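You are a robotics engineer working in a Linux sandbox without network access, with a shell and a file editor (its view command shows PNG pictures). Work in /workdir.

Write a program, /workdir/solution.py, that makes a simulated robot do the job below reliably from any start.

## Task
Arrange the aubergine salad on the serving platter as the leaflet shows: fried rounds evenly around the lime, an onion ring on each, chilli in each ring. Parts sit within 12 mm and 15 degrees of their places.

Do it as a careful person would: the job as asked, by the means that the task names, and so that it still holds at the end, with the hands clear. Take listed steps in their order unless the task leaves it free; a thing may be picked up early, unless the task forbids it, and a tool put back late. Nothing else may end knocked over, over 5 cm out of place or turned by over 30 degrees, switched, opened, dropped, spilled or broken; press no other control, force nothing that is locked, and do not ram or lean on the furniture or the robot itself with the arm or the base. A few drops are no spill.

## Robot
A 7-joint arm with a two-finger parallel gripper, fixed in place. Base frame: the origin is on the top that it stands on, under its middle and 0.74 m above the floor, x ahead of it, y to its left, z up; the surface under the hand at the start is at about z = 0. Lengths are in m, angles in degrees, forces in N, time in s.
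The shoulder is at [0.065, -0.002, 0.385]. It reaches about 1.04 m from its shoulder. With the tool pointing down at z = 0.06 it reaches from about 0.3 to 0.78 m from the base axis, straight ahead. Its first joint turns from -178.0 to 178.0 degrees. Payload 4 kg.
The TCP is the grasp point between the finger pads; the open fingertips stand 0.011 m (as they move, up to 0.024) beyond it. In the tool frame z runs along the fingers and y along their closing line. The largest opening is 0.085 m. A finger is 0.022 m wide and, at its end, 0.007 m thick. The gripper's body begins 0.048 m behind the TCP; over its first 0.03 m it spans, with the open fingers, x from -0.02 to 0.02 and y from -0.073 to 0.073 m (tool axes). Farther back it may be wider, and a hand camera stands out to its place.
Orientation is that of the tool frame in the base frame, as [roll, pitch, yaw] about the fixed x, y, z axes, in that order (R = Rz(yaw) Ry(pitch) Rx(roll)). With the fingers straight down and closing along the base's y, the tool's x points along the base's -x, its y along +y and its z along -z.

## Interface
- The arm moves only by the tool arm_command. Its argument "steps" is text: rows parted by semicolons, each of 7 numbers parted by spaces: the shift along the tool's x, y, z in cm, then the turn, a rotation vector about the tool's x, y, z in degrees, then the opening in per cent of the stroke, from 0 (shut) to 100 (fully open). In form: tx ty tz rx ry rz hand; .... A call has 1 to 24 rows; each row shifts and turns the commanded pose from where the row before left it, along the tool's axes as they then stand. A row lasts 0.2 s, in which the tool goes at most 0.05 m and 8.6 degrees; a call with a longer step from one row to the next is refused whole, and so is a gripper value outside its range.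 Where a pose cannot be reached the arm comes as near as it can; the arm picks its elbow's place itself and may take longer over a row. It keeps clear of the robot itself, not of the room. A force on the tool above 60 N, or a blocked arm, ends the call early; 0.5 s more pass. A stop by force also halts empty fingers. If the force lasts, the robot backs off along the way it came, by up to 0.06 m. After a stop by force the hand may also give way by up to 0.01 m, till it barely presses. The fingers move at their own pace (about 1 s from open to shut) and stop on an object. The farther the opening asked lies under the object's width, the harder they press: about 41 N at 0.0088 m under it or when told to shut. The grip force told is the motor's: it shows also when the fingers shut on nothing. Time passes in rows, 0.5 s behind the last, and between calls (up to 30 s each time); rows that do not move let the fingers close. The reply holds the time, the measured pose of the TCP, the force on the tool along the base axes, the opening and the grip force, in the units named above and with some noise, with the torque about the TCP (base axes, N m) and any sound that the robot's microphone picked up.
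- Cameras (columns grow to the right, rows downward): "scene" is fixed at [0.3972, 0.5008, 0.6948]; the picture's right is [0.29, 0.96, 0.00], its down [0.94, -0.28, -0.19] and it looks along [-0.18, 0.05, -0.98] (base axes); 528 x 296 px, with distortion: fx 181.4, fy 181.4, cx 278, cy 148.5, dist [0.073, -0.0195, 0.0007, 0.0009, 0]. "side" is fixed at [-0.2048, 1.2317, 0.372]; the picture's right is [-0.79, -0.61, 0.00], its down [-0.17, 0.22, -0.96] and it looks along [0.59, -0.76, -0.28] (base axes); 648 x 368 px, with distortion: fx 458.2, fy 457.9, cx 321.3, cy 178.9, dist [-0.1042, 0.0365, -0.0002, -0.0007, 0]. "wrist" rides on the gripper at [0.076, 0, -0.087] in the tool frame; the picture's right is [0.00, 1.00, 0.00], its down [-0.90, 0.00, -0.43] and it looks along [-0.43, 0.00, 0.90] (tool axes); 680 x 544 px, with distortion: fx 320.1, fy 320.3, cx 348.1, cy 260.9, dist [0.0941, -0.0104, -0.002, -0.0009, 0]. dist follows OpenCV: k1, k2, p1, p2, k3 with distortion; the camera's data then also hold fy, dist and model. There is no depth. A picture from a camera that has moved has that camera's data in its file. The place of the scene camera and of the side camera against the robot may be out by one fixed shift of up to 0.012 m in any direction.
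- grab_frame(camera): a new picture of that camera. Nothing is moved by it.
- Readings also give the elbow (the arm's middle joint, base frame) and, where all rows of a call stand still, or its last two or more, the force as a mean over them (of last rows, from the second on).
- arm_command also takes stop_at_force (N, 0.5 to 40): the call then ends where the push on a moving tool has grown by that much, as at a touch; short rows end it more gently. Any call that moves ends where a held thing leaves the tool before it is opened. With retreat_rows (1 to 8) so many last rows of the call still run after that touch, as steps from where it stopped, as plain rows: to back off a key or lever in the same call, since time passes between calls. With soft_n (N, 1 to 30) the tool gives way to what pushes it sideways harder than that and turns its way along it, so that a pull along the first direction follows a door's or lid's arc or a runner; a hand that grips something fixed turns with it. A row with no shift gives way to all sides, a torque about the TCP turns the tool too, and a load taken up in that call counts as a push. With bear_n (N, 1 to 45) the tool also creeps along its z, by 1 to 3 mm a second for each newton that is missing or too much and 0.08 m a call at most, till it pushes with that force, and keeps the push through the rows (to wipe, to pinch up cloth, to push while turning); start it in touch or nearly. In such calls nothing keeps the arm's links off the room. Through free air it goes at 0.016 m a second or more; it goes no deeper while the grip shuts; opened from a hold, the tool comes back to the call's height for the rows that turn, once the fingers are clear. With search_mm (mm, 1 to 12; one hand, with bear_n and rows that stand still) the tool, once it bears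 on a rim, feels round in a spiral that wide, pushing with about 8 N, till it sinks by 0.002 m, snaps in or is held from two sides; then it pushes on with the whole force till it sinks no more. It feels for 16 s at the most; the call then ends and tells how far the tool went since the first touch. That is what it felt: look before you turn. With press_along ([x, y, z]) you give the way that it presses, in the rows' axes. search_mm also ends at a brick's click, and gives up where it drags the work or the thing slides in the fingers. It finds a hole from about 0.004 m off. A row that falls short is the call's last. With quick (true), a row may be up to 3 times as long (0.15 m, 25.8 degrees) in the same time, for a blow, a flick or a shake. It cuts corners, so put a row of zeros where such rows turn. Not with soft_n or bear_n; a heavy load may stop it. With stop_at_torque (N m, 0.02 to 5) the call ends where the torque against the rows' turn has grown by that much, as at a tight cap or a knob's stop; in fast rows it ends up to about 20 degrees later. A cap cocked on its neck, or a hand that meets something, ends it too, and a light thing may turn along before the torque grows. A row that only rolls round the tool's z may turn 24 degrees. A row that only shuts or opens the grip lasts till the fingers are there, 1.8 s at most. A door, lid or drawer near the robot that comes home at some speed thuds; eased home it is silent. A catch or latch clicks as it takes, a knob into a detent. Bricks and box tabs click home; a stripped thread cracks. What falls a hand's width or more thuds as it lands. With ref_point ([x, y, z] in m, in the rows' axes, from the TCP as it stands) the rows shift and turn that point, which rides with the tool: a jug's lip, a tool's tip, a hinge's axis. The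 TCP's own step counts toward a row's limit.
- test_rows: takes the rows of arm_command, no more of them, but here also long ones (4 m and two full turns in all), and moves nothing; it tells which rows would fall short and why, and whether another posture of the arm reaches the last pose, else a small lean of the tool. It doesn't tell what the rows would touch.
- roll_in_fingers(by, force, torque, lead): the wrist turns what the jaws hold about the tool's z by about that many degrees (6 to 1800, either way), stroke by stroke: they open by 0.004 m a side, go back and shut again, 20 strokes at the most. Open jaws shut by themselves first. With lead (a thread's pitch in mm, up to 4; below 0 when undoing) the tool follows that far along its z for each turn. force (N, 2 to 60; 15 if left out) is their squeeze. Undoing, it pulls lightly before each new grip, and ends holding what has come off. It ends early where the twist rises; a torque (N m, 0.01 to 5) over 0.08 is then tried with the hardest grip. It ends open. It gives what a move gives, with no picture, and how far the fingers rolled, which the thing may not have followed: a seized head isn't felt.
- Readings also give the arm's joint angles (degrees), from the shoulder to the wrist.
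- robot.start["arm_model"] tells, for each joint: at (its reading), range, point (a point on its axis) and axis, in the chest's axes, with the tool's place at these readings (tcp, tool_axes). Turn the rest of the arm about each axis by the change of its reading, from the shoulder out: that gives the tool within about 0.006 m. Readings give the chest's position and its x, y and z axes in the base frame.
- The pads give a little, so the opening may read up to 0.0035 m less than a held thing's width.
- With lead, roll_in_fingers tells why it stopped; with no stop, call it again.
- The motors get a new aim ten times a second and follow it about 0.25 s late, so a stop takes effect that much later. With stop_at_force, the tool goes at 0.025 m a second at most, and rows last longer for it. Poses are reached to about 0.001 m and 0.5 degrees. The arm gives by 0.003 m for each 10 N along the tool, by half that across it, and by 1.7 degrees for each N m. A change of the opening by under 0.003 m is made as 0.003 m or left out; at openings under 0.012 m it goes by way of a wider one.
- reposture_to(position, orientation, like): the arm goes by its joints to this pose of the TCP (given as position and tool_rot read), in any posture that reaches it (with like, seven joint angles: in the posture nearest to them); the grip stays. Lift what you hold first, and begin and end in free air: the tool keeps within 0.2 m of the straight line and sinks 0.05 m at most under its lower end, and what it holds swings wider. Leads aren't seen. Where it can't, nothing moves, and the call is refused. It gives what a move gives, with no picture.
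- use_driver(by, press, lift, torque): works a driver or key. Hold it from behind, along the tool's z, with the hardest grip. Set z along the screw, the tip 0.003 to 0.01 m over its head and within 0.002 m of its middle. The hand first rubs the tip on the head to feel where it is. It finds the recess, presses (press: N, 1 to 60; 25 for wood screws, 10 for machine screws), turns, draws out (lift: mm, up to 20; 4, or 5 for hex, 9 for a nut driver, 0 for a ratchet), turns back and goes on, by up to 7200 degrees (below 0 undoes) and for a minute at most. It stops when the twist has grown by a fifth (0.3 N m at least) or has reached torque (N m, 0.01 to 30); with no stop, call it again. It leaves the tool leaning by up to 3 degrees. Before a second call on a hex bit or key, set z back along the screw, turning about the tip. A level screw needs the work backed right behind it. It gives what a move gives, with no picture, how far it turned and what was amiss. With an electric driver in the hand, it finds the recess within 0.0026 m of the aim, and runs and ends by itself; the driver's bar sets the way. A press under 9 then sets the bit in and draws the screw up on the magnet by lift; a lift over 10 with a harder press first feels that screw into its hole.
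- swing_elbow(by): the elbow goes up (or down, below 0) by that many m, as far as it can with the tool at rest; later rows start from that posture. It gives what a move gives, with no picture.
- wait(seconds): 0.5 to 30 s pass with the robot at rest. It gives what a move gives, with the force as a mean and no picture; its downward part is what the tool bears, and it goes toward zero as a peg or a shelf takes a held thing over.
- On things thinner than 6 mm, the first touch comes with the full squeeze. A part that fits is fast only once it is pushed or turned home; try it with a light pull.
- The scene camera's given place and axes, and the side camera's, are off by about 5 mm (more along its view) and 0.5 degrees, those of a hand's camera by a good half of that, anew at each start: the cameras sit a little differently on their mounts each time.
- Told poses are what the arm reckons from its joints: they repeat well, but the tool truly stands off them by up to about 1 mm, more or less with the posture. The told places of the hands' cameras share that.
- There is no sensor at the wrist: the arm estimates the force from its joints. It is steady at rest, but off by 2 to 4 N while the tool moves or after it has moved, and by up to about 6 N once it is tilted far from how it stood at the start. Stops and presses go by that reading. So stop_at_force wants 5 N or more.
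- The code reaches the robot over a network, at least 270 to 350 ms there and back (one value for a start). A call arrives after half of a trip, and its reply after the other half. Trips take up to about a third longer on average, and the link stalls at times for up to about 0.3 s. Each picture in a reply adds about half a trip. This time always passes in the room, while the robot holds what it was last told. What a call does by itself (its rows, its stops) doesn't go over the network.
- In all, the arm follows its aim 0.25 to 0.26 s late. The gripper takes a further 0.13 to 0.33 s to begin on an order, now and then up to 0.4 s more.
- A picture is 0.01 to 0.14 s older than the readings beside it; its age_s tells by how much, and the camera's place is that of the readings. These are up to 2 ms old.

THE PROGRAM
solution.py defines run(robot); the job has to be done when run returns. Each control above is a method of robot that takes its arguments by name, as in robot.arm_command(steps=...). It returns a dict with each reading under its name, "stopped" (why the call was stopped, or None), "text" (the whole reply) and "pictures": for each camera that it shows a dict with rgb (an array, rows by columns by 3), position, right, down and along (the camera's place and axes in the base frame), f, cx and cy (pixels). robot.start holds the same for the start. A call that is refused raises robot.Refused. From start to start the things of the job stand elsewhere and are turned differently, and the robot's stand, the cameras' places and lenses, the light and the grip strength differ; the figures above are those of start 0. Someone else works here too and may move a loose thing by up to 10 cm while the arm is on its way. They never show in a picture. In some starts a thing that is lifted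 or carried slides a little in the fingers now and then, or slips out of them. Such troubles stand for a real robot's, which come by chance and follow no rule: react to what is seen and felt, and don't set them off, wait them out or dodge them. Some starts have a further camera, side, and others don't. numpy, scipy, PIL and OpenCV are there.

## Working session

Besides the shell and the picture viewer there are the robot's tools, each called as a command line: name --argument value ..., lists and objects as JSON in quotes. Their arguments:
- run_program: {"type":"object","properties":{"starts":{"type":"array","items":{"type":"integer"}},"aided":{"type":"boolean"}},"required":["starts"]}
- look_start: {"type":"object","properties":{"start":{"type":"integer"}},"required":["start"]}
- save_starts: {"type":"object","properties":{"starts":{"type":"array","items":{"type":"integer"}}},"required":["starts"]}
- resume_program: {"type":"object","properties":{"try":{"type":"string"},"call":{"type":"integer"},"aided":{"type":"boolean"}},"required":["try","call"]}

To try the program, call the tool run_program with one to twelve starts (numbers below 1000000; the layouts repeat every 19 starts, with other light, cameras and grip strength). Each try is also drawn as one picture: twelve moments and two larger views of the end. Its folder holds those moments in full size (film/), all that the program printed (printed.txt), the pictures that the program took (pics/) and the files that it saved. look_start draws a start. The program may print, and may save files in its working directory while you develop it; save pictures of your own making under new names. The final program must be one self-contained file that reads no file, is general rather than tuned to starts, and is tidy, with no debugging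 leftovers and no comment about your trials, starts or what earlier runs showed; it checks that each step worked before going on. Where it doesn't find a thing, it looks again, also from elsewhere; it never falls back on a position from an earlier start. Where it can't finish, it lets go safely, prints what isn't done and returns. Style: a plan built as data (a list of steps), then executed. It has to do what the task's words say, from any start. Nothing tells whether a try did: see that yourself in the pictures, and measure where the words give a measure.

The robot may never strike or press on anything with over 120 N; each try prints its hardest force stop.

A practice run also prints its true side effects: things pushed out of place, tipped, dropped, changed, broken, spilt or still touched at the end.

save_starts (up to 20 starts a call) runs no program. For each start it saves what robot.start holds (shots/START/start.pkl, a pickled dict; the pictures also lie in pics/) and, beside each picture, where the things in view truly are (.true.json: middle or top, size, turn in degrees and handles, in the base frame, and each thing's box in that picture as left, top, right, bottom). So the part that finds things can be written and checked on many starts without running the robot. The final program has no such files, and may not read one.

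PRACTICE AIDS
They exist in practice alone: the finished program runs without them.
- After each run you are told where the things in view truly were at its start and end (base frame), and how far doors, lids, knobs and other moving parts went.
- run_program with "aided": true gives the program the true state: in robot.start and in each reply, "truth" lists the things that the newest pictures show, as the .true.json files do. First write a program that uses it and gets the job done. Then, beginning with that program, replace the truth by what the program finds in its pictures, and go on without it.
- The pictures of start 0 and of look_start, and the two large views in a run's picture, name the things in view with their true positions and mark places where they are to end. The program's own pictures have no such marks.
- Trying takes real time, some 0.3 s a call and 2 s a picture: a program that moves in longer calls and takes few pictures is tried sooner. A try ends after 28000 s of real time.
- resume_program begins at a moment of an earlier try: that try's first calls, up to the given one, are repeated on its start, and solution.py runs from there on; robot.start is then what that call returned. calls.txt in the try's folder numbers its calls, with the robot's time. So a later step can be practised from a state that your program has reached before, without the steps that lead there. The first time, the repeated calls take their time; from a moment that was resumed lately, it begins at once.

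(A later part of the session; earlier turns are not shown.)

```bash
cd /workdir && ls && ls src dev runs | head -100 && wc -l src/*.py && cat dev/build.sh && cat src/a_head.py src/b_geom.py src/c_hand.py
```

```text
dev
out
pics
runs
shots
solution.py
src
start0
dev:
base0.py
bench.py
bench.sh
bench1.py
board0.py
board1.py
build.sh
cal0.py
cam.py
debug.py
ed.py
ev1.py
fake16.py
induce.py
lg.sh
load7.py
m1.py
m2.py
ortho0.py
replay.py
st.py
sum.py
t.sh
virt.py

runs:
002_start10
004_start0
005_start0
006_start0
007_start1
007_start10
007_start11
007_start12
007_start17
007_start2
007_start3
007_start4
007_start5
007_start7
008_start0
009_start1
009_start10
009_start11
009_start17
009_start2
009_start3
009_start5
009_start7
010_start17
011_start17
012_start3
013_start3
014_start3
015_start17
016_start12
016_start13
016_start14
016_start15
016_start16
016_start18
016_start24
016_start36
016_start4
016_start6
016_start8
016_start9
017_start19
017_start20
017_start21
017_start22
017_start26
017_start29
017_start30
017_start35

src:
a_head.py
b_geom.py
c_hand.py
d_view.py
e_fixtures.py
f_relief.py
g_pieces.py
h_plan.py
i_arm.py
j_job.py
  113 src/a_head.py
   81 src/b_geom.py
   49 src/c_hand.py
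  112 src/d_view.py
  191 src/e_fixtures.py
   82 src/f_relief.py
  266 src/g_pieces.py
  265 src/h_plan.py
  115 src/i_arm.py
  372 src/j_job.py
 1646 total
#!/bin/bash
cd /workdir
if [ "$1" = final ]; then cat src/*.py > solution.py; else cat src/*.py dev/debug.py > solution.py; fi
python -c "import solution" && wc -l solution.py
"""Arranges the aubergine salad on the serving platter.

The hand's camera maps the counter. Each step of the plan then brings one piece to its place and
looks whether it sits there. The hand leans as far as the reach to the platter asks; a piece that
can't be taken with that lean, or that lies on its side, is first set down upright on the board.

Lengths are in metres, angles in degrees and places in the base frame, unless stated otherwise.
"""
from contextlib import suppress
from dataclasses import dataclass, field, replace
from functools import cached_property, lru_cache
from itertools import product

import cv2
import numpy as np
from scipy import ndimage
from scipy.optimize import least_squares
from scipy.spatial.transform import Rotation, Slerp


@dataclass(frozen=True)
class Kind:
    """A kind of piece: a body of revolution, with heights counted from its middle."""
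    name: str
    tint: str
    outline: tuple          # (radius, height) pairs
    flank: tuple            # the heights between which the fingers bear on it
    depths: tuple           # how far the fingertips may reach below the flank's middle
    topples: float          # it falls upright if let go with less tilt than this
    squeeze: float          # how far under its width the fingers shut at first
    face: float = 0.0       # radius of its pale cut face
    hole: float = 0.0       # radius of its hole
    two_sided: bool = True
    hidden_by: tuple = ()   # the tints of what may hide it
    count: int = 5

    @property
    def radius(self):
        return max(radius for radius, _ in self.outline)

    @property
    def width(self):
        return 2 * self.radius

    @property
    def half_height(self):
        return self.outline[-1][1]


LIME = Kind("lime half", "green",
            ((0.007, -0.0105), (0.0135, -0.0065), (0.018, -0.001), (0.0204, 0.005), (0.021, 0.0105)),
            flank=(0.003, 0.0105), depths=(0.009,), topples=80, squeeze=0.0045, face=0.0195, two_sided=False,
            hidden_by=("glare",), count=1)
ROUND = Kind("fried round", "fried", ((0.021, -0.0075), (0.023, -0.004), (0.023, 0.004), (0.021, 0.0075)),
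             flank=(-0.005, 0.005), depths=(0.0055,), topples=55, squeeze=0.0022, hidden_by=("onion", "green"))
RING = Kind("onion ring", "onion", ((0.0188, -0.005), (0.0188, 0.005)),
            flank=(-0.004, 0.005), depths=(0.0045,), topples=55, squeeze=0.0035, face=0.018, hole=0.0147,
            hidden_by=("green",))
CHILLI = Kind("chilli piece", "green", ((0.0067, -0.0065), (0.0067, 0.0065)),
              flank=(-0.006, 0.006), depths=(0.0, 0.002, 0.005), topples=30, squeeze=0.003, face=0.0045)
KINDS = (LIME, ROUND, RING, CHILLI)

# The leaflet: where the rounds go, in the platter's own frame, and what is laid on what.
CIRCLE_RADIUS = 0.0565
CIRCLE_ANGLES = (18, 90, 162, 234, 306)
LIES_ON = {RING: ROUND, CHILLI: RING}

# The things on the counter. Profiles are radii and heights; a band or a rim is a radius and a height.
PLATTER_PROFILE = ((0, 0.081, 0.094, 0.12, 0.127), (0.006, 0.006, 0.016, 0.0212, 0.0212))
PLATTER_BAND = (0.1184, 0.0207)
PLATTER_PANELS = (15.0, 135.2, 251.8)
BOARD_SIZE = (0.28, 0.265)
BOARD_TOP = 0.012
BOARD_COLOUR = np.array([0.8, 0.655, 0.45])
BASKET_PROFILE = ((0, 0.046, 0.047, 0.052), (0.004, 0.004, 0.016, 0.016))
BASKET_RIM = (0.049, 0.015)
PRESS_SIZE = (0.123, 0.192)
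PRESS_TOP = 0.012
PRESS_POSTS = ((0, 0.075, 0), (0, -0.075, 0))
POST_PROFILE = ((0, 0.008, 0.009, 0.013), (0.168, 0.168, 0.06, 0.06))
LEAFLET_WIDTH = 0.425
LEAFLET_HEIGHT = 0.275
LEAFLET_DEPTH = 0.2
LEAFLET_SLOPE = 1.74
PRESS_KIT_PROFILE = ((0.03, 0.031, 0.1, 0.11), (0, 0.03, 0.03, 0.09))
LAMPLIGHT_GAINS = (1.1, 1.23, 1.4)

# The robot. Blocks of the hand have two ends, each (x0, x1, y0, y1, z) in the tool's frame.
UP = np.array([0.0, 0.0, 1.0])
SHOULDER = np.array([0.06, 0.0, 0.385])
UPPER_ARM, FOREARM, HAND_LENGTH = 0.4208, 0.3143, 0.3095
WRIST_RANGE = (0.28, 0.729)
PLINTH_SIZE, PLINTH_TOP = (0.28, 0.46), 0.12
STROKE = 0.085
GRIP_FORCE = 4.5
RELEASE_GAP = 0.006
CLEARANCE = 0.002
HOVER = 0.035
FINGER_LINK = 0.05715
FINGER_WIDTH = 0.022
PALM = ((-0.013, 0.013, -0.025, 0.025, -0.048), (-0.025, 0.025, -0.042, 0.042, -0.092))
HAND_FITTINGS = (((0.06, 0.1, -0.015, 0.015, -0.081), (0.035, 0.1, -0.015, 0.015, -0.12)),
                 ((0.03, 0.087, -0.047, 0.047, -0.13), (0.03, 0.087, -0.047, 0.047, -0.165)),
                 ((-0.056, -0.03, -0.016, 0.016, -0.078), (-0.056, -0.03, -0.016, 0.016, -0.12)))
CAMERA_PLACE = np.array([0.0765, 0.0, -0.087])
CAMERA_AXES = np.column_stack([[0, 1, 0], [-0.9025, 0, -0.4307], [-0.4307, 0, 0.9025]])

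# The survey: places of the camera in the board's frame, each with a twist of the hand.
SURVEY = (((-0.03, -0.03, 0.42), 0), ((0.14, -0.1, 0.42), -35), ((-0.03, -0.2, 0.4), 30), ((-0.22, -0.05, 0.42), 60),
          ((-0.22, 0.15, 0.42), 0), ((-0.03, 0.22, 0.4), -40), ((-0.02, 0.27, 0.3), 0), ((0.03, 0.0, 0.33), 70))
TOLERANCE, TILT_TOLERANCE = 0.0085, 12
MOST_MOVES, MOST_SURVEYS = 70, 10


# ---------------------------------------------------------------- geometry

def norm(vectors):
    return np.linalg.norm(vectors, axis=-1)


def unit(vectors):
    return vectors / np.maximum(norm(vectors), 1e-12)[..., None]


def ramp(value, low, high):
    """Rises from 0 at low to 1 at high."""
    return np.clip((value - low) / (high - low), 0, 1)


def wrap(angle, period=360):
    return (angle + period / 2) % period - period / 2


def bearing(vector):
    return np.degrees(np.arctan2(vector[..., 1], vector[..., 0]))


def towards(angle):
    """The level unit vector with this bearing."""
    angle = np.radians(angle)
    return np.stack([np.cos(angle), np.sin(angle), np.zeros_like(angle)], -1)


def at_height(point, height):
    return np.array([point[0], point[1], height])


def apart(first, second):
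    """Distance as seen from above."""
    return norm(first[..., :2] - second[..., :2])


def swing(axis):
    """The shortest rotation that takes the vertical to this axis."""
    pivot = np.cross(UP, axis)
    angle = np.arctan2(norm(pivot), axis[2])
    return Rotation.from_rotvec(angle * (unit(pivot) if norm(pivot) > 1e-9 else towards(0.0)))


def tool_axes(heading, lean):
    """Tool axes with the camera on the side of heading and the fingers leaning that way."""
    heading, lean = np.broadcast_arrays(np.asarray(heading, float), np.radians(lean))
    ahead, cos, sin = towards(heading), np.cos(lean)[..., None], np.sin(lean)[..., None]
    x, z = ahead * cos + UP * sin, ahead * sin - UP * cos
    return np.stack([x, np.cross(z, x), z], -1)


@dataclass
class Spot:
    """A place on the counter and a turn about the vertical."""
    centre: np.ndarray
    yaw: float = 0.0

    def axes(self):
        return np.column_stack([towards(self.yaw), towards(self.yaw + 90), UP])

    def to_base(self, points):
        return np.asarray(points) @ self.axes().T + at_height(self.centre, 0)

    def to_own(self, points):
        return (points - at_height(self.centre, 0)) @ self.axes()


def level_grid(centre, reach, cell, height):
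    steps = np.arange(-reach, reach + cell / 2, cell)
    x, y = np.meshgrid(centre[0] + steps, centre[1] + steps, indexing="ij")
    return np.stack([x, y, np.full_like(x, height)], -1)


def revolve(outline, count=24):
    """Points on the circles that (radius, height) pairs describe about the vertical."""
    radii, heights = np.array(outline, float).T[..., None, None]
    return (radii * towards(np.arange(count) * 360 / count) + heights * UP).reshape(-1, 3)


# ---------------------------------------------------------------- the hand's shape

def fingertip(opening):
    """How far the fingertips stand beyond the TCP: they swing forward as they shut."""
    return 0.0252 - FINGER_LINK + np.sqrt(FINGER_LINK ** 2 - (opening / 2 - 0.005) ** 2)


def finger_blocks(opening):
    """The fingers and their linkage as tapered blocks."""
    gap, tip, half = opening / 2, fingertip(opening), FINGER_WIDTH / 2
    elbow = 0.062 + 0.13 * opening
    left = [((-half, half, gap, gap + 0.007, tip), (-half, half, gap, gap + 0.007, tip - 0.038)),
            ((-half, half, gap, gap + 0.013, tip - 0.005), (-0.013, 0.013, gap, gap + 0.028, tip - 0.04)),
            ((-0.015, 0.015, gap, gap + 0.031, tip - 0.04), (-0.02, 0.02, gap / 2, elbow, -0.06)),
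            ((-0.02, 0.02, gap / 2, elbow, -0.06), (-0.02, 0.02, 0, elbow - 0.005, -0.092))]
    right = [tuple((x0, x1, -y0, -y1, z) for x0, x1, y0, y1, z in block) for block in left]
    return left + right


def block_points(block, spacing):
    """Points on the surface of a tapered block."""
    near, far = np.array(block)
    sizes = np.abs([far[1] - far[0], far[3] - far[2], far[4] - near[4]])
    shares = np.array(list(product(*(np.linspace(0, 1, int(np.ceil(s / spacing)) + 1) for s in sizes))))
    a, b, c = shares[((shares == 0) | (shares == 1)).any(1)].T
    x0, x1, y0, y1, z = (near + c[:, None] * (far - near)).T
    return np.column_stack([x0 + a * (x1 - x0), y0 + b * (y1 - y0), z])


@lru_cache(maxsize=None)
def hand_points(narrow, wide):
    """Points on the hand and wrist, for fingers that move between two openings."""
    points = [block_points(block, 0.008) for block in (PALM, *HAND_FITTINGS)]
    points += [block_points(block, 0.004) for block in finger_blocks(narrow) + finger_blocks(wide)]
    points.append(revolve([(0.04 if back < 0.13 else 0.048, -back) for back in np.arange(0.09, 0.37, 0.01)], 32))
    return np.vstack(points)


@lru_cache(maxsize=None)
def underside(narrow, wide, lean):
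    """The points of the leaning hand that show from below; those far from the fingertips hang a little lower."""
    points, axes = hand_points(narrow, wide), tool_axes(0, lean)
    points = points[np.argsort(points @ axes[2])]
    far = ramp(-points[:, 2:], 0.02, 0.07)
    cell = np.where(far > 0, 0.008, 0.002)
    _, lowest = np.unique(np.hstack([np.round(points @ axes[:2].T / cell), cell]), axis=0, return_index=True)
    return np.float32(points - 0.006 * far * axes[2])[lowest]
```

```bash
cd /workdir && cat src/d_view.py src/e_fixtures.py src/f_relief.py
```

```text
# ---------------------------------------------------------------- pictures

def sample(image, pixels):
    """An 8-bit image's values at some pixels, from 0 to 1."""
    flat = pixels.reshape(-1, pixels.shape[-2], 2).astype(np.float32)
    return cv2.remap(image, flat, None, cv2.INTER_LINEAR).reshape(pixels.shape[:-1] + image.shape[2:]) / np.float32(255)


def disc(radius):
    size = 2 * int(round(radius)) + 1
    return cv2.getStructuringElement(cv2.MORPH_ELLIPSE, (size, size))


def enclosed(tint):
    """The inside of a tint's patches, with their holes filled."""
    patches = cv2.morphologyEx(np.uint8(tint > 0.4), cv2.MORPH_CLOSE, disc(2))
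    outlines, _ = cv2.findContours(patches, cv2.RETR_CCOMP, cv2.CHAIN_APPROX_SIMPLE)
    for outline in outlines:
        if cv2.contourArea(outline) < 8000:
            cv2.fillPoly(patches, [outline], 1)
    return np.float32(cv2.erode(patches, disc(1)))


def colour_tints(rgb, gains):
    """Soft masks of the things' colours. Redness is zero on grey, white and wood, in light or shade."""
    burnt = ramp(rgb[..., 0], 0.93, 0.99)
    r, g, b = cv2.split(rgb * gains)
    light = (r + g + b) / 3
    redness = (r - 1.7 * g + 0.7 * b) / (light + 0.1)
    yellowness = (g - b) / (light + 0.1)
    warmth = (r - b) / (light + 0.1)
    ridge = cv2.morphologyEx(b, cv2.MORPH_TOPHAT, np.ones((15, 15), np.uint8)) / (b + 0.2)
    fried = ramp(redness, 0.07, 0.19) * ramp(yellowness + 0.3 * ramp(light, 0.3, 0.1), 0.03, 0.12)
    purple = ramp(redness, 0.06, 0.14) * ramp(r - g, 0.02, 0.06) * ramp(yellowness, 0.13, 0.04)
    onion = np.maximum(purple, ramp(ridge, 0.15, 0.3) * ramp(yellowness, 0.22, 0.1))
    green = ramp(-redness - 0.1 * burnt, 0.12, 0.32) * ramp(warmth, -0.03, 0.1)
    gloss = enclosed(fried) * ramp(rgb[..., 0], 0.75, 0.9)
    green = np.maximum(green, enclosed(green) * ramp(light, 0.3, 0.5))
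    return {
        "light": 0.75 * light,
        "red": r - g + 0.5,
        "glare": ramp(rgb.min(-1), 0.85, 0.95),
        "fried": np.maximum(fried, gloss),
        "onion": onion,
        "onion face": onion * ramp(g / (cv2.dilate(g * (onion > 0.5), np.ones((11, 11), np.uint8)) + 0.05), 0.55, 0.85),
        "green": green,
        "green face": cv2.morphologyEx(green * ramp(r / (g + 0.01), 0.72, 0.86), cv2.MORPH_OPEN, disc(2)),
        "crimson": ramp(redness - yellowness, 0.03, 0.15) * ramp(light, 0.15, 0.25),
        "teal": ramp(-redness, 0.2, 0.4) * ramp(warmth, 0.05, -0.05),
        "wood": ramp(warmth, 0.22, 0.38) * ramp(abs(redness), 0.22, 0.12) * ramp(light, 0.22, 0.36),
        "yellow": ramp(warmth, 0.05, 0.4),
        "pale": ramp(light, 0.35, 0.6) * ramp(warmth, 0.4, 0.25),
        "counter": ramp(light, 0.5, 0.32) * ramp(np.hypot(redness, warmth), 0.35, 0.2),
    }


class View:
    """A picture and its camera. With an opening it is the hand's, and the fingers are masked."""

    def __init__(self, picture, opening=None, mount=np.zeros(6), gains=LAMPLIGHT_GAINS):
        self.rgb, self.gains = np.ascontiguousarray(picture["rgb"], np.uint8), np.float32(gains)
        self.lens = np.array([[picture["f"], 0, picture["cx"]],
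                              [0, picture.get("fy", picture["f"]), picture["cy"]], [0, 0, 1]])
        self.dist = np.array(picture.get("dist", np.zeros(5)), float)
        self.told_place = np.array(picture["position"], float)
        self.told_turn = Rotation.from_matrix(np.column_stack([picture[k] for k in ("right", "down", "along")]))
        self.set_mount(mount)
        self.clear = np.full(self.rgb.shape[:2], 255, np.uint8)
        if opening is not None:
            self.mask_fingers(opening)

    def set_mount(self, mount):
        """Applies the camera's shift (m) and turn (rad) on its mount, both in its own axes."""
        self.place = self.told_place + self.told_turn.apply(mount[:3])
        self.axes = (self.told_turn * Rotation.from_rotvec(mount[3:])).as_matrix()

    def mask_fingers(self, opening):
        to_base = self.told_turn.as_matrix() @ CAMERA_AXES.T
        edge = 8 if np.any(self.place != self.told_place) else 32
        for block in finger_blocks(opening) + [PALM]:
            self.hide((block_points(block, 0.02) - CAMERA_PLACE) @ to_base.T + self.told_place, edge)

    def hide(self, points, edge=6):
        """Masks a convex thing that is given by points on it."""
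        ahead = points[unit(points - self.place) @ self.axes[:, 2] > 0.45]
        if len(ahead) > 2:
            hull = cv2.convexHull(np.int32(self.project(ahead)))
            cv2.fillConvexPoly(self.clear, hull, 0)
            cv2.polylines(self.clear, [hull], True, 0, edge)

    def project(self, points):
        local = (points - self.place) @ self.axes
        depth = np.maximum(local[..., 2], 1e-3)
        x, y = local[..., 0] / depth, local[..., 1] / depth
        r2 = np.minimum(x * x + y * y, 4)
        k1, k2, p1, p2, k3 = self.dist
        gain = 1 + r2 * (k1 + r2 * (k2 + r2 * k3))
        bent = np.stack([x * gain + 2 * p1 * x * y + p2 * (r2 + 2 * x * x),
                         y * gain + 2 * p2 * x * y + p1 * (r2 + 2 * y * y)], -1)
        return np.clip(bent * np.diag(self.lens)[:2] + self.lens[:2, 2], -9999, 9999)

    def sees(self, points):
        return sample(self.clear, self.project(points)) > 0.99

    def read(self, tint, points):
        return sample(self.tints[tint], self.project(points))

    @cached_property
    def tints(self):
        rgb = cv2.GaussianBlur(np.float32(self.rgb) / 255, (0, 0), 0.7)
        return {name: np.uint8(255 * np.clip(tint, 0, 1)) for name, tint in colour_tints(rgb, self.gains).items()}

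# ---------------------------------------------------------------- finding the large things

def from_above(views, tint, grid):
    """A tint laid onto a level grid and averaged over the views, and where any of them sees."""
    seen = [view.sees(grid) for view in views]
    total = sum(view.read(tint, grid) * mask for view, mask in zip(views, seen))
    return np.float32(total / np.maximum(sum(seen), 1)), np.float32(np.any(seen, axis=0))


def mean_under(image, seen, stencil, least=0.5):
    """The mean of what is seen under a stencil, for each place of the stencil."""
    stencil = np.float32(stencil) / stencil.sum()
    total, share = (cv2.filter2D(layer, -1, stencil, borderType=cv2.BORDER_CONSTANT) for layer in (image * seen, seen))
    return total / np.maximum(share, least)


def beyond_box(points, size):
    """How far points lie outside a rectangle about the origin; below zero inside."""
    return (np.abs(points[..., :2]) - np.array(size) / 2).max(-1)


def best_match(views, grid, pattern, yaws):
    """The spot that best fits a pattern, and how well. A pattern gives (tint, region) pairs for points."""
    cell = grid[1, 0, 0] - grid[0, 0, 0]
    stencil = level_grid((0, 0), cell * round(0.24 / cell), cell, 0)
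    layers = {tint: from_above(views, tint, grid) for tint, _ in pattern(stencil)}
    found = []
    for yaw in yaws:
        regions = pattern(Spot(np.zeros(3), yaw).to_own(stencil))
        score = np.prod([mean_under(*layers[tint], region) for tint, region in regions], axis=0)
        peak = np.unravel_index(score.argmax(), score.shape)
        found.append((Spot(at_height(grid[peak], 0), float(yaw)), score[peak]))
    return max(found, key=lambda match: match[1])


def island(tint, beyond, border):
    """The pattern of a shape with bare counter around it."""
    return (tint, beyond < 0), ("counter", (beyond > 0) & (beyond < border))


def spot_board(views):
    """The cutting board's rough spot, its yaw known only up to quarter turns."""
    grid = level_grid((0.3, 0), 1.0, 0.008, BOARD_TOP)
    board, score = best_match(views, grid, lambda p: island("wood", beyond_box(p, (0.272, 0.272)), 0.028), range(0, 90, 3))
    return board if score > 0.25 else None


def turned_to(board, yaw):
    """The board's spot, turned by quarter turns to be nearest to this yaw."""
    return Spot(board.centre, yaw + wrap(board.yaw - yaw, 90))


def white_balance(views, board):
    """The gains that give the board its true colour."""
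    grid = board.to_base(level_grid((0, 0), 0.12, 0.005, BOARD_TOP))
    colours = [sample(view.rgb, view.project(grid))[view.sees(grid)] for view in views[:4]]
    return BOARD_COLOUR / np.median(np.vstack(colours), 0)


def find_press(views, board):
    grid = level_grid(board.centre, 0.5, 0.003, PRESS_TOP)
    press, score = best_match(views, grid, lambda p: island("teal", beyond_box(p, PRESS_SIZE), 0.012),
                              board.yaw + np.arange(-90, 90, 3))
    return press if score > 0.25 else None


def find_leaflets(views, board):
    """The middle of each leaflet's foot, found by the corner that faces the gap between them."""
    leaflets = []
    for side in (1, -1):
        def corner_pattern(points, side=side):
            x, y = points[..., 0], points[..., 1] * side
            sheet, front = (x > 0) & (x < 0.01), (x < 0) & (x > -0.01)
            return (("pale", sheet & (y > 0)), ("pale", sheet & (y > 0) & (y < 0.02)), ("counter", front & (y > 0)),
                    ("counter", (abs(x) < 0.007) & (y < 0) & (y > -0.02)))

        grid = level_grid(board.to_base([0.18, -0.13 + 0.22 * side, 0]), 0.24, 0.003, 0.004)
        corner, score = best_match(views, grid, corner_pattern, board.yaw + np.arange(-10, 11))
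        if score > 0.3:
            leaflets.append(Spot(corner.to_base([0, side * LEAFLET_WIDTH / 2, 0]), corner.yaw))
    return leaflets


def circle(centre, radius, height):
    """Points on a level circle and their outward directions."""
    outward = towards(np.arange(0.0, 360, 3))
    return at_height(centre, height) + radius * outward, outward


def board_edge(board):
    """Points on the board's upper edge and their outward directions."""
    outward = towards(np.repeat([0.0, 90, 180, 270], 30))
    along = np.tile(np.linspace(-0.45, 0.45, 30), 4)[:, None] * np.cross(UP, outward)
    points = (outward / 2 + along) * [*BOARD_SIZE, 0] + (BOARD_TOP - 0.0015) * UP
    return board.to_base(points), outward @ board.axes().T


def trace(view, tint, line, reach, ridge):
    """Follows a ridge or a falling edge near a line. Gives a function: a line's misses, in mm."""
    points, outward = line
    step, along = 0.0004, np.cross(UP, outward)
    offsets = np.arange(-reach, reach, step)
    across = points[:, None] + offsets[:, None] * outward[:, None]
    profile = sum(view.read(tint, across + shift * along[:, None]) for shift in np.linspace(-0.003, 0.003, 5))
    response = -ndimage.gaussian_filter1d(profile, 4 if ridge else 2, order=2 if ridge else 1, mode="nearest")
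    best = response[:, 1:-1].argmax(1) + 1
    before, peak, after = (response[np.arange(len(best)), best + k] for k in (-1, 0, 1))
    offset = offsets[best] + step * np.clip((before - after) / np.minimum(before - 2 * peak + after, -1e-9) / 2, -1, 1)
    good = view.sees(across).all(1) & (ridge | (((view.place - points) * outward).sum(1) < 0))
    if good.any():
        good &= peak > 0.4 * np.percentile(peak[good], 75)
    pixels = view.project(points + offset[:, None] * outward)
    tangents = view.project(points + 0.001 * along) - view.project(points)
    normals = tangents[:, ::-1] * [1, -1] / (norm(tangents)[:, None] ** 2 + 1e-9)
    return lambda moved: ((view.project(moved[0]) - pixels) * normals).sum(1)[good]


def fit_circle(views, tint, centre, rim):
    """The middle of a ridge-like circle near centre, or None where too little of it is found."""
    for reach in (0.008, 0.005):
        traces = [trace(view, tint, circle(centre, *rim), reach, True) for view in views]

        def misses(xy, traces=traces):
            return np.concatenate([found(circle(xy, *rim)) for found in traces])

        if len(misses(centre)) < 12:
            return None
        centre = at_height(least_squares(misses, centre[:2], loss="cauchy", f_scale=2, x_scale=0.002).x, 0)
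    return centre


def find_basket(views, board):
    grid = level_grid(board.centre, 0.45, 0.003, BASKET_RIM[1])
    basket, score = best_match(views, grid, lambda p: island("wood", norm(p) - BASKET_PROFILE[0][-1], 0.015), [0])
    if score < 0.35:
        return None
    centre = fit_circle(views, "light", basket.centre, BASKET_RIM)
    return basket if centre is None else Spot(centre)


def refind_platter(views, near):
    """The platter's middle, by the red band on its rim, if it is within a few millimetres of near."""
    centre = fit_circle(views, "red", near, PLATTER_BAND)
    if centre is None:
        return None
    band, seen = from_above(views, "crimson", circle(centre, *PLATTER_BAND)[0])
    return centre if band.sum() > 0.25 * seen.sum() else None


def find_platter(views, near, reach):
    grid = level_grid(near, reach + 0.14, 0.003, PLATTER_BAND[1])
    band, seen = from_above(views, "crimson", grid)
    off = abs(norm(level_grid((0, 0), 0.135, 0.003, 0)) - PLATTER_BAND[0])
    score = mean_under(band, seen, off < 0.003, 0.25) - mean_under(band, seen, (off > 0.006) & (off < 0.015), 0.25)
    return refind_platter(views, grid[np.unravel_index(score.argmax(), score.shape)])


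def platter_yaw(views, centre):
    """The platter's turn, by the three unevenly spaced white panels in its yellow rim."""
    angles = np.arange(0, 360, 0.5)
    rim = centre + np.linspace(0.098, 0.113, 8)[:, None, None] * towards(angles) + 0.018 * UP
    yellow, seen = from_above(views, "yellow", rim)
    yellow = np.where(seen > 0, yellow, np.median(yellow[seen > 0])).mean(0)
    off = abs(wrap(angles[:, None] - PLATTER_PANELS)).min(1)
    pattern = (off < 14) - 2.0 * (off < 7)
    return angles[np.argmax([yellow @ np.roll(pattern, k) for k in range(len(angles))])]


def calibrate(views, board, platter):
    """Fits the camera's mount, the board and the platter's middle to all views at once."""
    def lines(x):
        return board_edge(Spot(x[6:8], np.degrees(x[8]))), circle(x[9:], *PLATTER_BAND)

    def misses(x, traces):
        edge, band = lines(x)
        parts = [x[:6] / np.repeat([0.003, 0.005], 3)]
        for view, (on_edge, on_band) in zip(views, traces):
            view.set_mount(x[:6])
            parts += [on_edge(edge), on_band(band)]
        return np.concatenate(parts)

    x = np.r_[np.zeros(6), board.centre[:2], np.radians(board.yaw), platter[:2]]
    for reach in (0.022, 0.008, 0.005):
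        edge, band = lines(x)
        for view in views:
            view.set_mount(x[:6])
        traces = [(trace(view, "light", edge, reach, False), trace(view, "red", band, 0.008, True)) for view in views]
        x = least_squares(misses, x, args=(traces,), loss="cauchy", x_scale=0.003).x
    return x[:6], Spot(at_height(x[6:8], 0), np.degrees(x[8])), at_height(x[9:], 0)


# ---------------------------------------------------------------- the lie of the land

@dataclass
class Relief:
    """A map of heights, with the middle of its first cell at corner."""
    corner: np.ndarray
    heights: np.ndarray
    CELL = 0.0015

    @classmethod
    def flat(cls, centre, reach):
        return cls(centre[:2] - reach, np.zeros((round(2 * reach / cls.CELL),) * 2, np.float32))

    def cells(self, points):
        index = np.clip((points[..., :2] - self.corner) / self.CELL + 0.5, 0, len(self.heights) - 1).astype(int)
        return index[..., 0], index[..., 1]

    def at(self, points):
        return self.heights[self.cells(points)]

    def add(self, spot, reach, shape):
        """Adds a thing whose shape gives heights for points in its own frame."""
        (x0, x1), (y0, y1) = self.cells(spot.centre + [[-reach], [reach]])
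        x, y = np.mgrid[x0:x1 + 1, y0:y1 + 1] * self.CELL + self.corner[:, None, None]
        window = self.heights[x0:x1 + 1, y0:y1 + 1]
        window[:] = np.maximum(window, shape(spot.to_own(np.stack([x, y, np.zeros_like(x)], -1))))

    def add_round(self, centre, profile):
        self.add(Spot(centre), profile[0][-1], lambda points: np.interp(norm(points), *profile, right=0))

    def with_pieces(self, pieces):
        relief = Relief(self.corner, self.heights.copy())
        for piece in pieces:
            points = piece.to_base(surface_points(piece.kind, 0.001))
            np.maximum.at(relief.heights, self.cells(points), np.float32(points[:, 2]))
        return relief

    def widened(self, margin):
        return Relief(self.corner, cv2.dilate(self.heights, disc(margin / self.CELL)))


def leaflet_heights(points):
    """A leaflet, which leans back on its foot."""
    x, y = points[..., 0], points[..., 1]
    return np.clip(x * LEAFLET_SLOPE + 0.004, 0, LEAFLET_HEIGHT) * (abs(y) < LEAFLET_WIDTH / 2) * (x < LEAFLET_DEPTH)


@dataclass
class Fixtures:
    """The large things on the counter. The board's x points at the wall, its y away from the press."""
    board: Spot
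    platter: Spot
    press: Spot
    basket: Spot
    leaflets: list

    def relief(self):
        relief = Relief.flat(self.board.centre, 0.7)
        relief.add(Spot(np.zeros(3)), 0.3, lambda p: PLINTH_TOP * (beyond_box(p, PLINTH_SIZE) < 0))
        relief.add(self.board, 0.2, lambda p: BOARD_TOP * (beyond_box(p, BOARD_SIZE) < 0))
        relief.add(self.press, 0.12, lambda p: PRESS_TOP * (beyond_box(p, PRESS_SIZE) < 0))
        for post in self.press.to_base(PRESS_POSTS):
            relief.add_round(post, POST_PROFILE)
        relief.add_round(self.platter.centre, PLATTER_PROFILE)
        if self.basket:
            relief.add_round(self.basket.centre, BASKET_PROFILE)
        for leaflet in self.leaflets:
            relief.add(leaflet, 0.3, leaflet_heights)
        kit = self.board.to_own(self.press.centre)[1]
        wall = max(self.board.to_own(leaflet.centre)[0] for leaflet in self.leaflets) + LEAFLET_DEPTH - 0.01
        relief.add(self.board, 0.7, lambda p: np.interp(kit - p[..., 1], *PRESS_KIT_PROFILE) + (p[..., 0] > wall))
        return relief

    def mask(self, view):
        """Masks what stands tall enough to hide the counter."""
        across, up = np.meshgrid(np.linspace(-0.5, 0.5, 30) * LEAFLET_WIDTH, np.linspace(0, LEAFLET_HEIGHT, 20))
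        for leaflet in self.leaflets:
            view.hide(leaflet.to_base(np.stack([up / LEAFLET_SLOPE, across, up], -1).reshape(-1, 3)))
        for post in self.press.to_base(PRESS_POSTS):
            view.hide(post + revolve([(0.007, height) for height in np.linspace(0, POST_PROFILE[1][0], 10)], 8))
```

```bash
cd /workdir && cat src/g_pieces.py
```

```text
# ---------------------------------------------------------------- finding the pieces

DIRECTIONS = np.float32(towards(np.arange(0.0, 360, 15))[:, :2])
SIDEWAYS = 0.01 * np.eye(3)[:2]


@lru_cache(maxsize=None)
def surface_points(kind, spacing):
    corners = np.array([(kind.hole, -kind.half_height), *kind.outline, (kind.hole, kind.half_height)])
    section = np.vstack([np.linspace(a, b, int(norm(b - a) / spacing) + 2) for a, b in zip(corners, corners[1:])])
    return revolve(np.unique(section, axis=0), int(2 * np.pi * kind.radius / spacing) + 4)


@lru_cache(maxsize=None)
def drawing_circles(kind):
    """The circles of a kind's upper and lower face, of its hole at both ends, and of its body."""
    ends = [(radius, side * kind.half_height) for radius in (kind.face, kind.hole) for side in (1, -1)]
    return revolve(ends + list(kind.outline)).reshape(-1, 24, 3)


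@dataclass(eq=False)
class Piece:
    kind: Kind
    centre: np.ndarray
    axis: np.ndarray = field(default_factory=UP.copy)

    @property
    def tilt(self):
        return np.degrees(np.arccos(np.clip(self.axis[2], -1, 1)))

    def to_base(self, points):
        return points @ swing(self.axis).as_matrix().T + self.centre

    def moved(self, shift, turn=np.zeros(3)):
        axis = Rotation.from_rotvec(turn).apply(self.axis)
        return Piece(self.kind, self.centre + shift, -axis if self.kind.two_sided and axis[2] < 0 else axis)

    def settled(self, ground):
        """The piece, lowered or raised till it rests on the ground. What it only abuts doesn't count."""
        points = self.to_base(surface_points(self.kind, 0.004))
        under = ground.at(points + (self.centre - points) * 0.003 / self.kind.radius)
        return self.moved((under - points[:, 2]).max() * UP)

    def steady(self, ground):
        """Whether it rests on the ground all round its middle."""
        points = self.to_base(surface_points(self.kind, 0.004))
        gaps = points[:, 2] - ground.at(points + (self.centre - points) * 0.003 / self.kind.radius)
        bearing_points = points[gaps < gaps.min() + 0.002] - self.centre
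        return abs(gaps.min()) < 0.003 and (bearing_points[:, :2] @ DIRECTIONS.T).max(0).min() > 0

    def propped(self, ground):
        """Whether there is something under its raised side."""
        points = self.to_base(surface_points(self.kind, 0.004))
        raised = points[(points - self.centre) @ unit(self.axis * [1, 1, 0]) < 0]
        under = ground.at(raised + (raised - self.centre) * 0.003 / self.kind.radius)
        return np.any((under > raised[:, 2] - 0.004) & (under > ground.at(points[points[:, 2].argmin()]) + 0.003))


class Patch:
    """The part of a view around a piece, against which poses of the piece are tried."""

    def __init__(self, view, piece, others=(), spread=0.7):
        kind, self.view = piece.kind, view
        outline = view.project(piece.to_base(revolve(kind.outline)))
        size = spread * np.ptp(outline, axis=0).max() + 4
        steps = np.linspace(-size, size, int(min(58 * spread, 2 * size)))
        pixels = (np.dstack(np.meshgrid(steps, steps)) + view.project(piece.centre)).reshape(-1, 2)
        self.reaches = DIRECTIONS @ np.float32(pixels.T)
        self.blur = max(2.5, 1.5 * (steps[1] - steps[0]))
        self.body = sample(view.tints[kind.tint], pixels)
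        self.face = sample(view.tints[kind.tint + " face"], pixels) if kind.face else 0 * self.body
        self.weight = sample(view.clear, pixels)
        drawn, _ = self.draw(piece)
        self.area = drawn.sum() + 1e-6
        self.in_sight = self.weight @ drawn / self.area
        for tint in kind.hidden_by:
            self.weight *= 1 - ramp(sample(view.tints[tint], pixels) - self.body, 0, 0.5)
        for other in others:
            if other.kind.tint == kind.tint and apart(other.centre, piece.centre) < 0.08:
                self.weight *= 1 - self.draw(other)[0]

    def cover(self, corners, growth=0.0):
        """How far each pixel is covered by the convex hull of some points in the picture."""
        limits = (corners.reshape(-1, 2) @ DIRECTIONS.T).max(0) + growth
        return np.clip(0.5 - (self.reaches - np.float32(limits)[:, None]).max(0) / self.blur, 0, 1)

    def draw(self, piece):
        kind = piece.kind
        circles = self.view.project(piece.to_base(drawing_circles(kind)))
        from_below = int((self.view.place - piece.centre) @ piece.axis < 0)
        body = self.cover(circles[4:], 0.5)
        face = self.cover(circles[from_below]) if kind.face and (kind.two_sided or not from_below) else 0 * body
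        if kind.hole:
            body = body - np.minimum(self.cover(circles[2], -0.5), self.cover(circles[3], -0.5))
            face = face - self.cover(circles[2 + from_below])
        return body, face

    def misfit(self, piece, upper=None):
        """Pixel by pixel, how the picture differs from the piece, or from it with another one on top."""
        body, face = self.draw(piece)
        if upper:
            upper_body, upper_face = self.draw(upper)
            body, face = np.maximum(body, upper_body), face * (1 - upper_body) + upper_face
        return (np.array([body - self.body, face - self.face]) * self.weight).ravel() / np.sqrt(self.area)

    def overlap(self, piece):
        drawn, seen = np.array(self.draw(piece)), np.array([self.body, self.face])
        return (np.minimum(drawn, seen) @ self.weight).sum() / ((np.maximum(drawn, seen) @ self.weight).sum() + 0.02 * self.area)


def misfit(piece, patches, upper=None):
    return sum(np.square(patch.misfit(piece, upper)).sum() for patch in patches) / len(patches)


def overlap(piece, patches):
    return np.mean([patch.overlap(piece) for patch in patches])


def best_posed(posed, size, patches):
    """The pieces posed(x) that fit the patches best, for a small vector x of this size."""
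    def misses(x):
        trial = posed(x)
        return np.concatenate([12 * patch.misfit(*trial) for patch in patches] + [x])

    def slopes(x):
        here = misses(x)
        return np.column_stack([(misses(x + step) - here) / 0.02 for step in 0.02 * np.eye(size)])

    return posed(least_squares(misses, np.zeros(size), slopes, ftol=0.002, max_nfev=15).x)


def refine(piece, patches, shifts, turns=np.zeros((0, 3))):
    """Fits a pose to the patches. Shifts and turns (rad) span the ways, and likely amounts, of change."""
    count = len(shifts)
    return best_posed(lambda x: [piece.moved(x[:count] @ shifts, x[count:] @ turns)], count + len(turns), patches)[0]


def fit_piece(piece, patches, ground):
    """The pose that explains the patches best: level, unless it can't lie so or a tilted one does clearly better."""
    kind = piece.kind
    level = refine(refine(piece, patches, SIDEWAYS).settled(ground), patches, SIDEWAYS)
    uneven = np.ptp(ground.at(level.centre + revolve([(kind.radius + 0.004, 0), (kind.radius / 2, 0)]))) > 0.003
    tilts = (20, 40, 65, 90) if uneven else (90,)
    if not kind.two_sided:
        tilts = (20, 50, 90, 170)
    sight = unit(sum(unit(patch.view.place - level.centre) for patch in patches))
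    trials = []
    for tilt, way in product(np.radians(tilts), np.arange(0.0, 360, 30)):
        trial = level.moved(0, tilt * towards(way))
        trials.append(trial.moved(sight * (trial.settled(ground).centre - level.centre)[2] / sight[2]))
    fits = []
    for trial in sorted(trials, key=lambda trial: misfit(trial, patches))[:len(tilts)]:
        turns = swing(trial.axis).apply(np.eye(3)[:2]) if len(tilts) > 1 else UP[None]
        fits.append(refine(trial, patches, np.diag([0.01, 0.01, 0.001]), 0.3 * turns))
    tilted = min(fits, key=lambda fit: misfit(fit, patches))
    doubt = 0 if tilted.tilt > 80 or tilted.propped(ground) else 0.08
    telling = kind.width * np.sin(np.radians(min(tilted.tilt, 90))) > 0.007
    share = 0.7 if level.steady(ground) else 1.1
    return tilted if telling and misfit(tilted, patches) + doubt < share * misfit(level, patches) else level


def fit_stack(kind, seen, patches):
    """Tries a seen piece as two, the upper one of this kind. Gives the share of the misfit that remains, and both."""
    def stacked(offset, axis):
        lower = seen.moved(-offset / 2 * (kind is seen.kind))
        return lower, Piece(kind, lower.centre + offset + (seen.kind.half_height + kind.half_height) * UP, axis)

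    def pair_misfit(pair):
        return misfit(pair[0], patches, pair[1])

    def refined(lower, upper):
        return best_posed(lambda x: (lower.moved(x[:2] @ SIDEWAYS), upper.moved(x[2:4] @ SIDEWAYS, x[4] * UP)), 5, patches)

    offsets = level_grid((0, 0), 0.018, 0.006, 0).reshape(-1, 3)
    axes = [UP, *towards(np.arange(0.0, 180, 45))] if kind is CHILLI else [UP]
    trials = sorted((stacked(offset, axis) for offset, axis in product(offsets, axes)), key=pair_misfit)
    pair = min((refined(*trial) for trial in trials[:4]), key=pair_misfit)
    return pair_misfit(pair) / misfit(seen, patches), pair


def fit_held(piece, view, closing):
    """The pose of a piece that may have slid or swivelled between fingers that close along a line."""
    across = unit(np.cross(closing, view.place - piece.centre))
    shifts = np.array([0.005 * across, 0.001 * closing])
    slid = refine(piece, [Patch(view, piece)], shifts)
    patches = [Patch(view, slid)]
    slid = refine(slid, patches, shifts)
    turned = min((slid.moved(0, angle * closing) for angle in np.radians(np.arange(-75, 91, 15))),
                 key=lambda trial: misfit(trial, patches))
    turned = refine(turned, patches, shifts, 0.3 * closing[None])
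    return turned if misfit(turned, patches) < 0.5 * misfit(slid, patches) - 0.03 else slid


def likely_places(kind, views, grid, ground):
    """Places on the grid where a blot of the kind's colour and size shows, the clearest first."""
    cell = grid[1, 0, 0] - grid[0, 0, 0]
    points = grid + (ground.at(grid) + kind.half_height)[..., None] * UP
    tint, seen = from_above(views, kind.tint, points)
    for other in kind.hidden_by:
        seen *= 1 - ramp(from_above(views, other, points)[0] - tint, 0, 1)
    radius = norm(level_grid((0, 0), cell * round(0.034 / cell), cell, 0))
    on = (radius >= kind.hole) & (radius < kind.radius)
    off = (radius < kind.hole - 0.005) | (abs(radius - kind.radius - 0.007) < 0.003)
    score = mean_under(tint, seen, on) - mean_under(tint, seen, off)
    peaks = (score > 0.22) & (score == cv2.dilate(score, disc(0.7 * kind.radius / cell)))
    return points[peaks][np.argsort(-score[peaks])][:12]


def patches_of(piece, views, others, spread=0.7):
    """The piece's patches in the nearest views that show most of it."""
    patches = [Patch(view, piece, others, spread) for view in views if view.sees(piece.centre[None])[0]]
    return sorted((patch for patch in patches if patch.in_sight > 0.6),
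                  key=lambda patch: norm(patch.view.place - piece.centre) / patch.in_sight)[:4]


@dataclass
class Search:
    """A search of some views for the pieces within reach of a place, which adds to those already found."""
    views: list
    bare: Relief
    centre: np.ndarray
    reach: float
    found: list

    def run(self, expected):
        """Gives all pieces. Expected ones need less proof; if one is short, it may lie on its like or stand on edge."""
        grid = level_grid(self.centre, self.reach + 0.03, 0.002, 0)
        for rank, kind in enumerate(KINDS):
            ground = self.bare.with_pieces(piece for piece in self.found if piece.kind in KINDS[:rank])
            self.try_places(kind, likely_places(kind, self.views, grid, ground), ground, 0.45)
            self.try_places(kind, [piece.centre for piece in expected if piece.kind is kind], ground, 0.3)
            if kind in missing_kinds(self.found):
                self.try_stacks(kind)
            if kind in missing_kinds(self.found) and kind.radius > 2 * kind.half_height:
                edge = replace(kind, outline=((kind.half_height, kind.radius),), hole=0)
                self.try_places(kind, likely_places(edge, self.views, grid, self.bare), ground, 0.55)
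        return self.found

    def try_places(self, kind, places, ground, proof):
        for place in places:
            taken = any(other.kind.tint == kind.tint and apart(other.centre, place) < other.kind.radius
                        for other in self.found)
            if taken or apart(place, self.centre) > self.reach or self.bare.at(place) > 0.04:
                continue
            patches = patches_of(Piece(kind, place), self.views, self.found)
            if patches and overlap(Piece(kind, place), patches) > 0.12:
                piece = fit_piece(Piece(kind, place), patches, ground)
                if overlap(piece, patches) > proof:
                    self.found.append(piece)

    def try_stacks(self, kind):
        fits = [(0.6, self.found)]
        for seen in self.found:
            if seen.kind.tint == kind.tint and seen.kind is not CHILLI and apart(seen.centre, self.centre) < self.reach:
                others = [piece for piece in self.found if piece is not seen]
                patches = patches_of(seen, self.views, others, spread=1.0)
                if len(patches) > 1:
                    share, pair = fit_stack(kind, seen, patches)
                    fits.append((share, others + list(pair)))
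        self.found = min(fits, key=lambda fit: fit[0])[1]


def missing_kinds(pieces):
    """A kind for each piece that the salad needs and that isn't among these."""
    return [kind for kind in KINDS for _ in range(kind.count - sum(piece.kind is kind for piece in pieces))]
```

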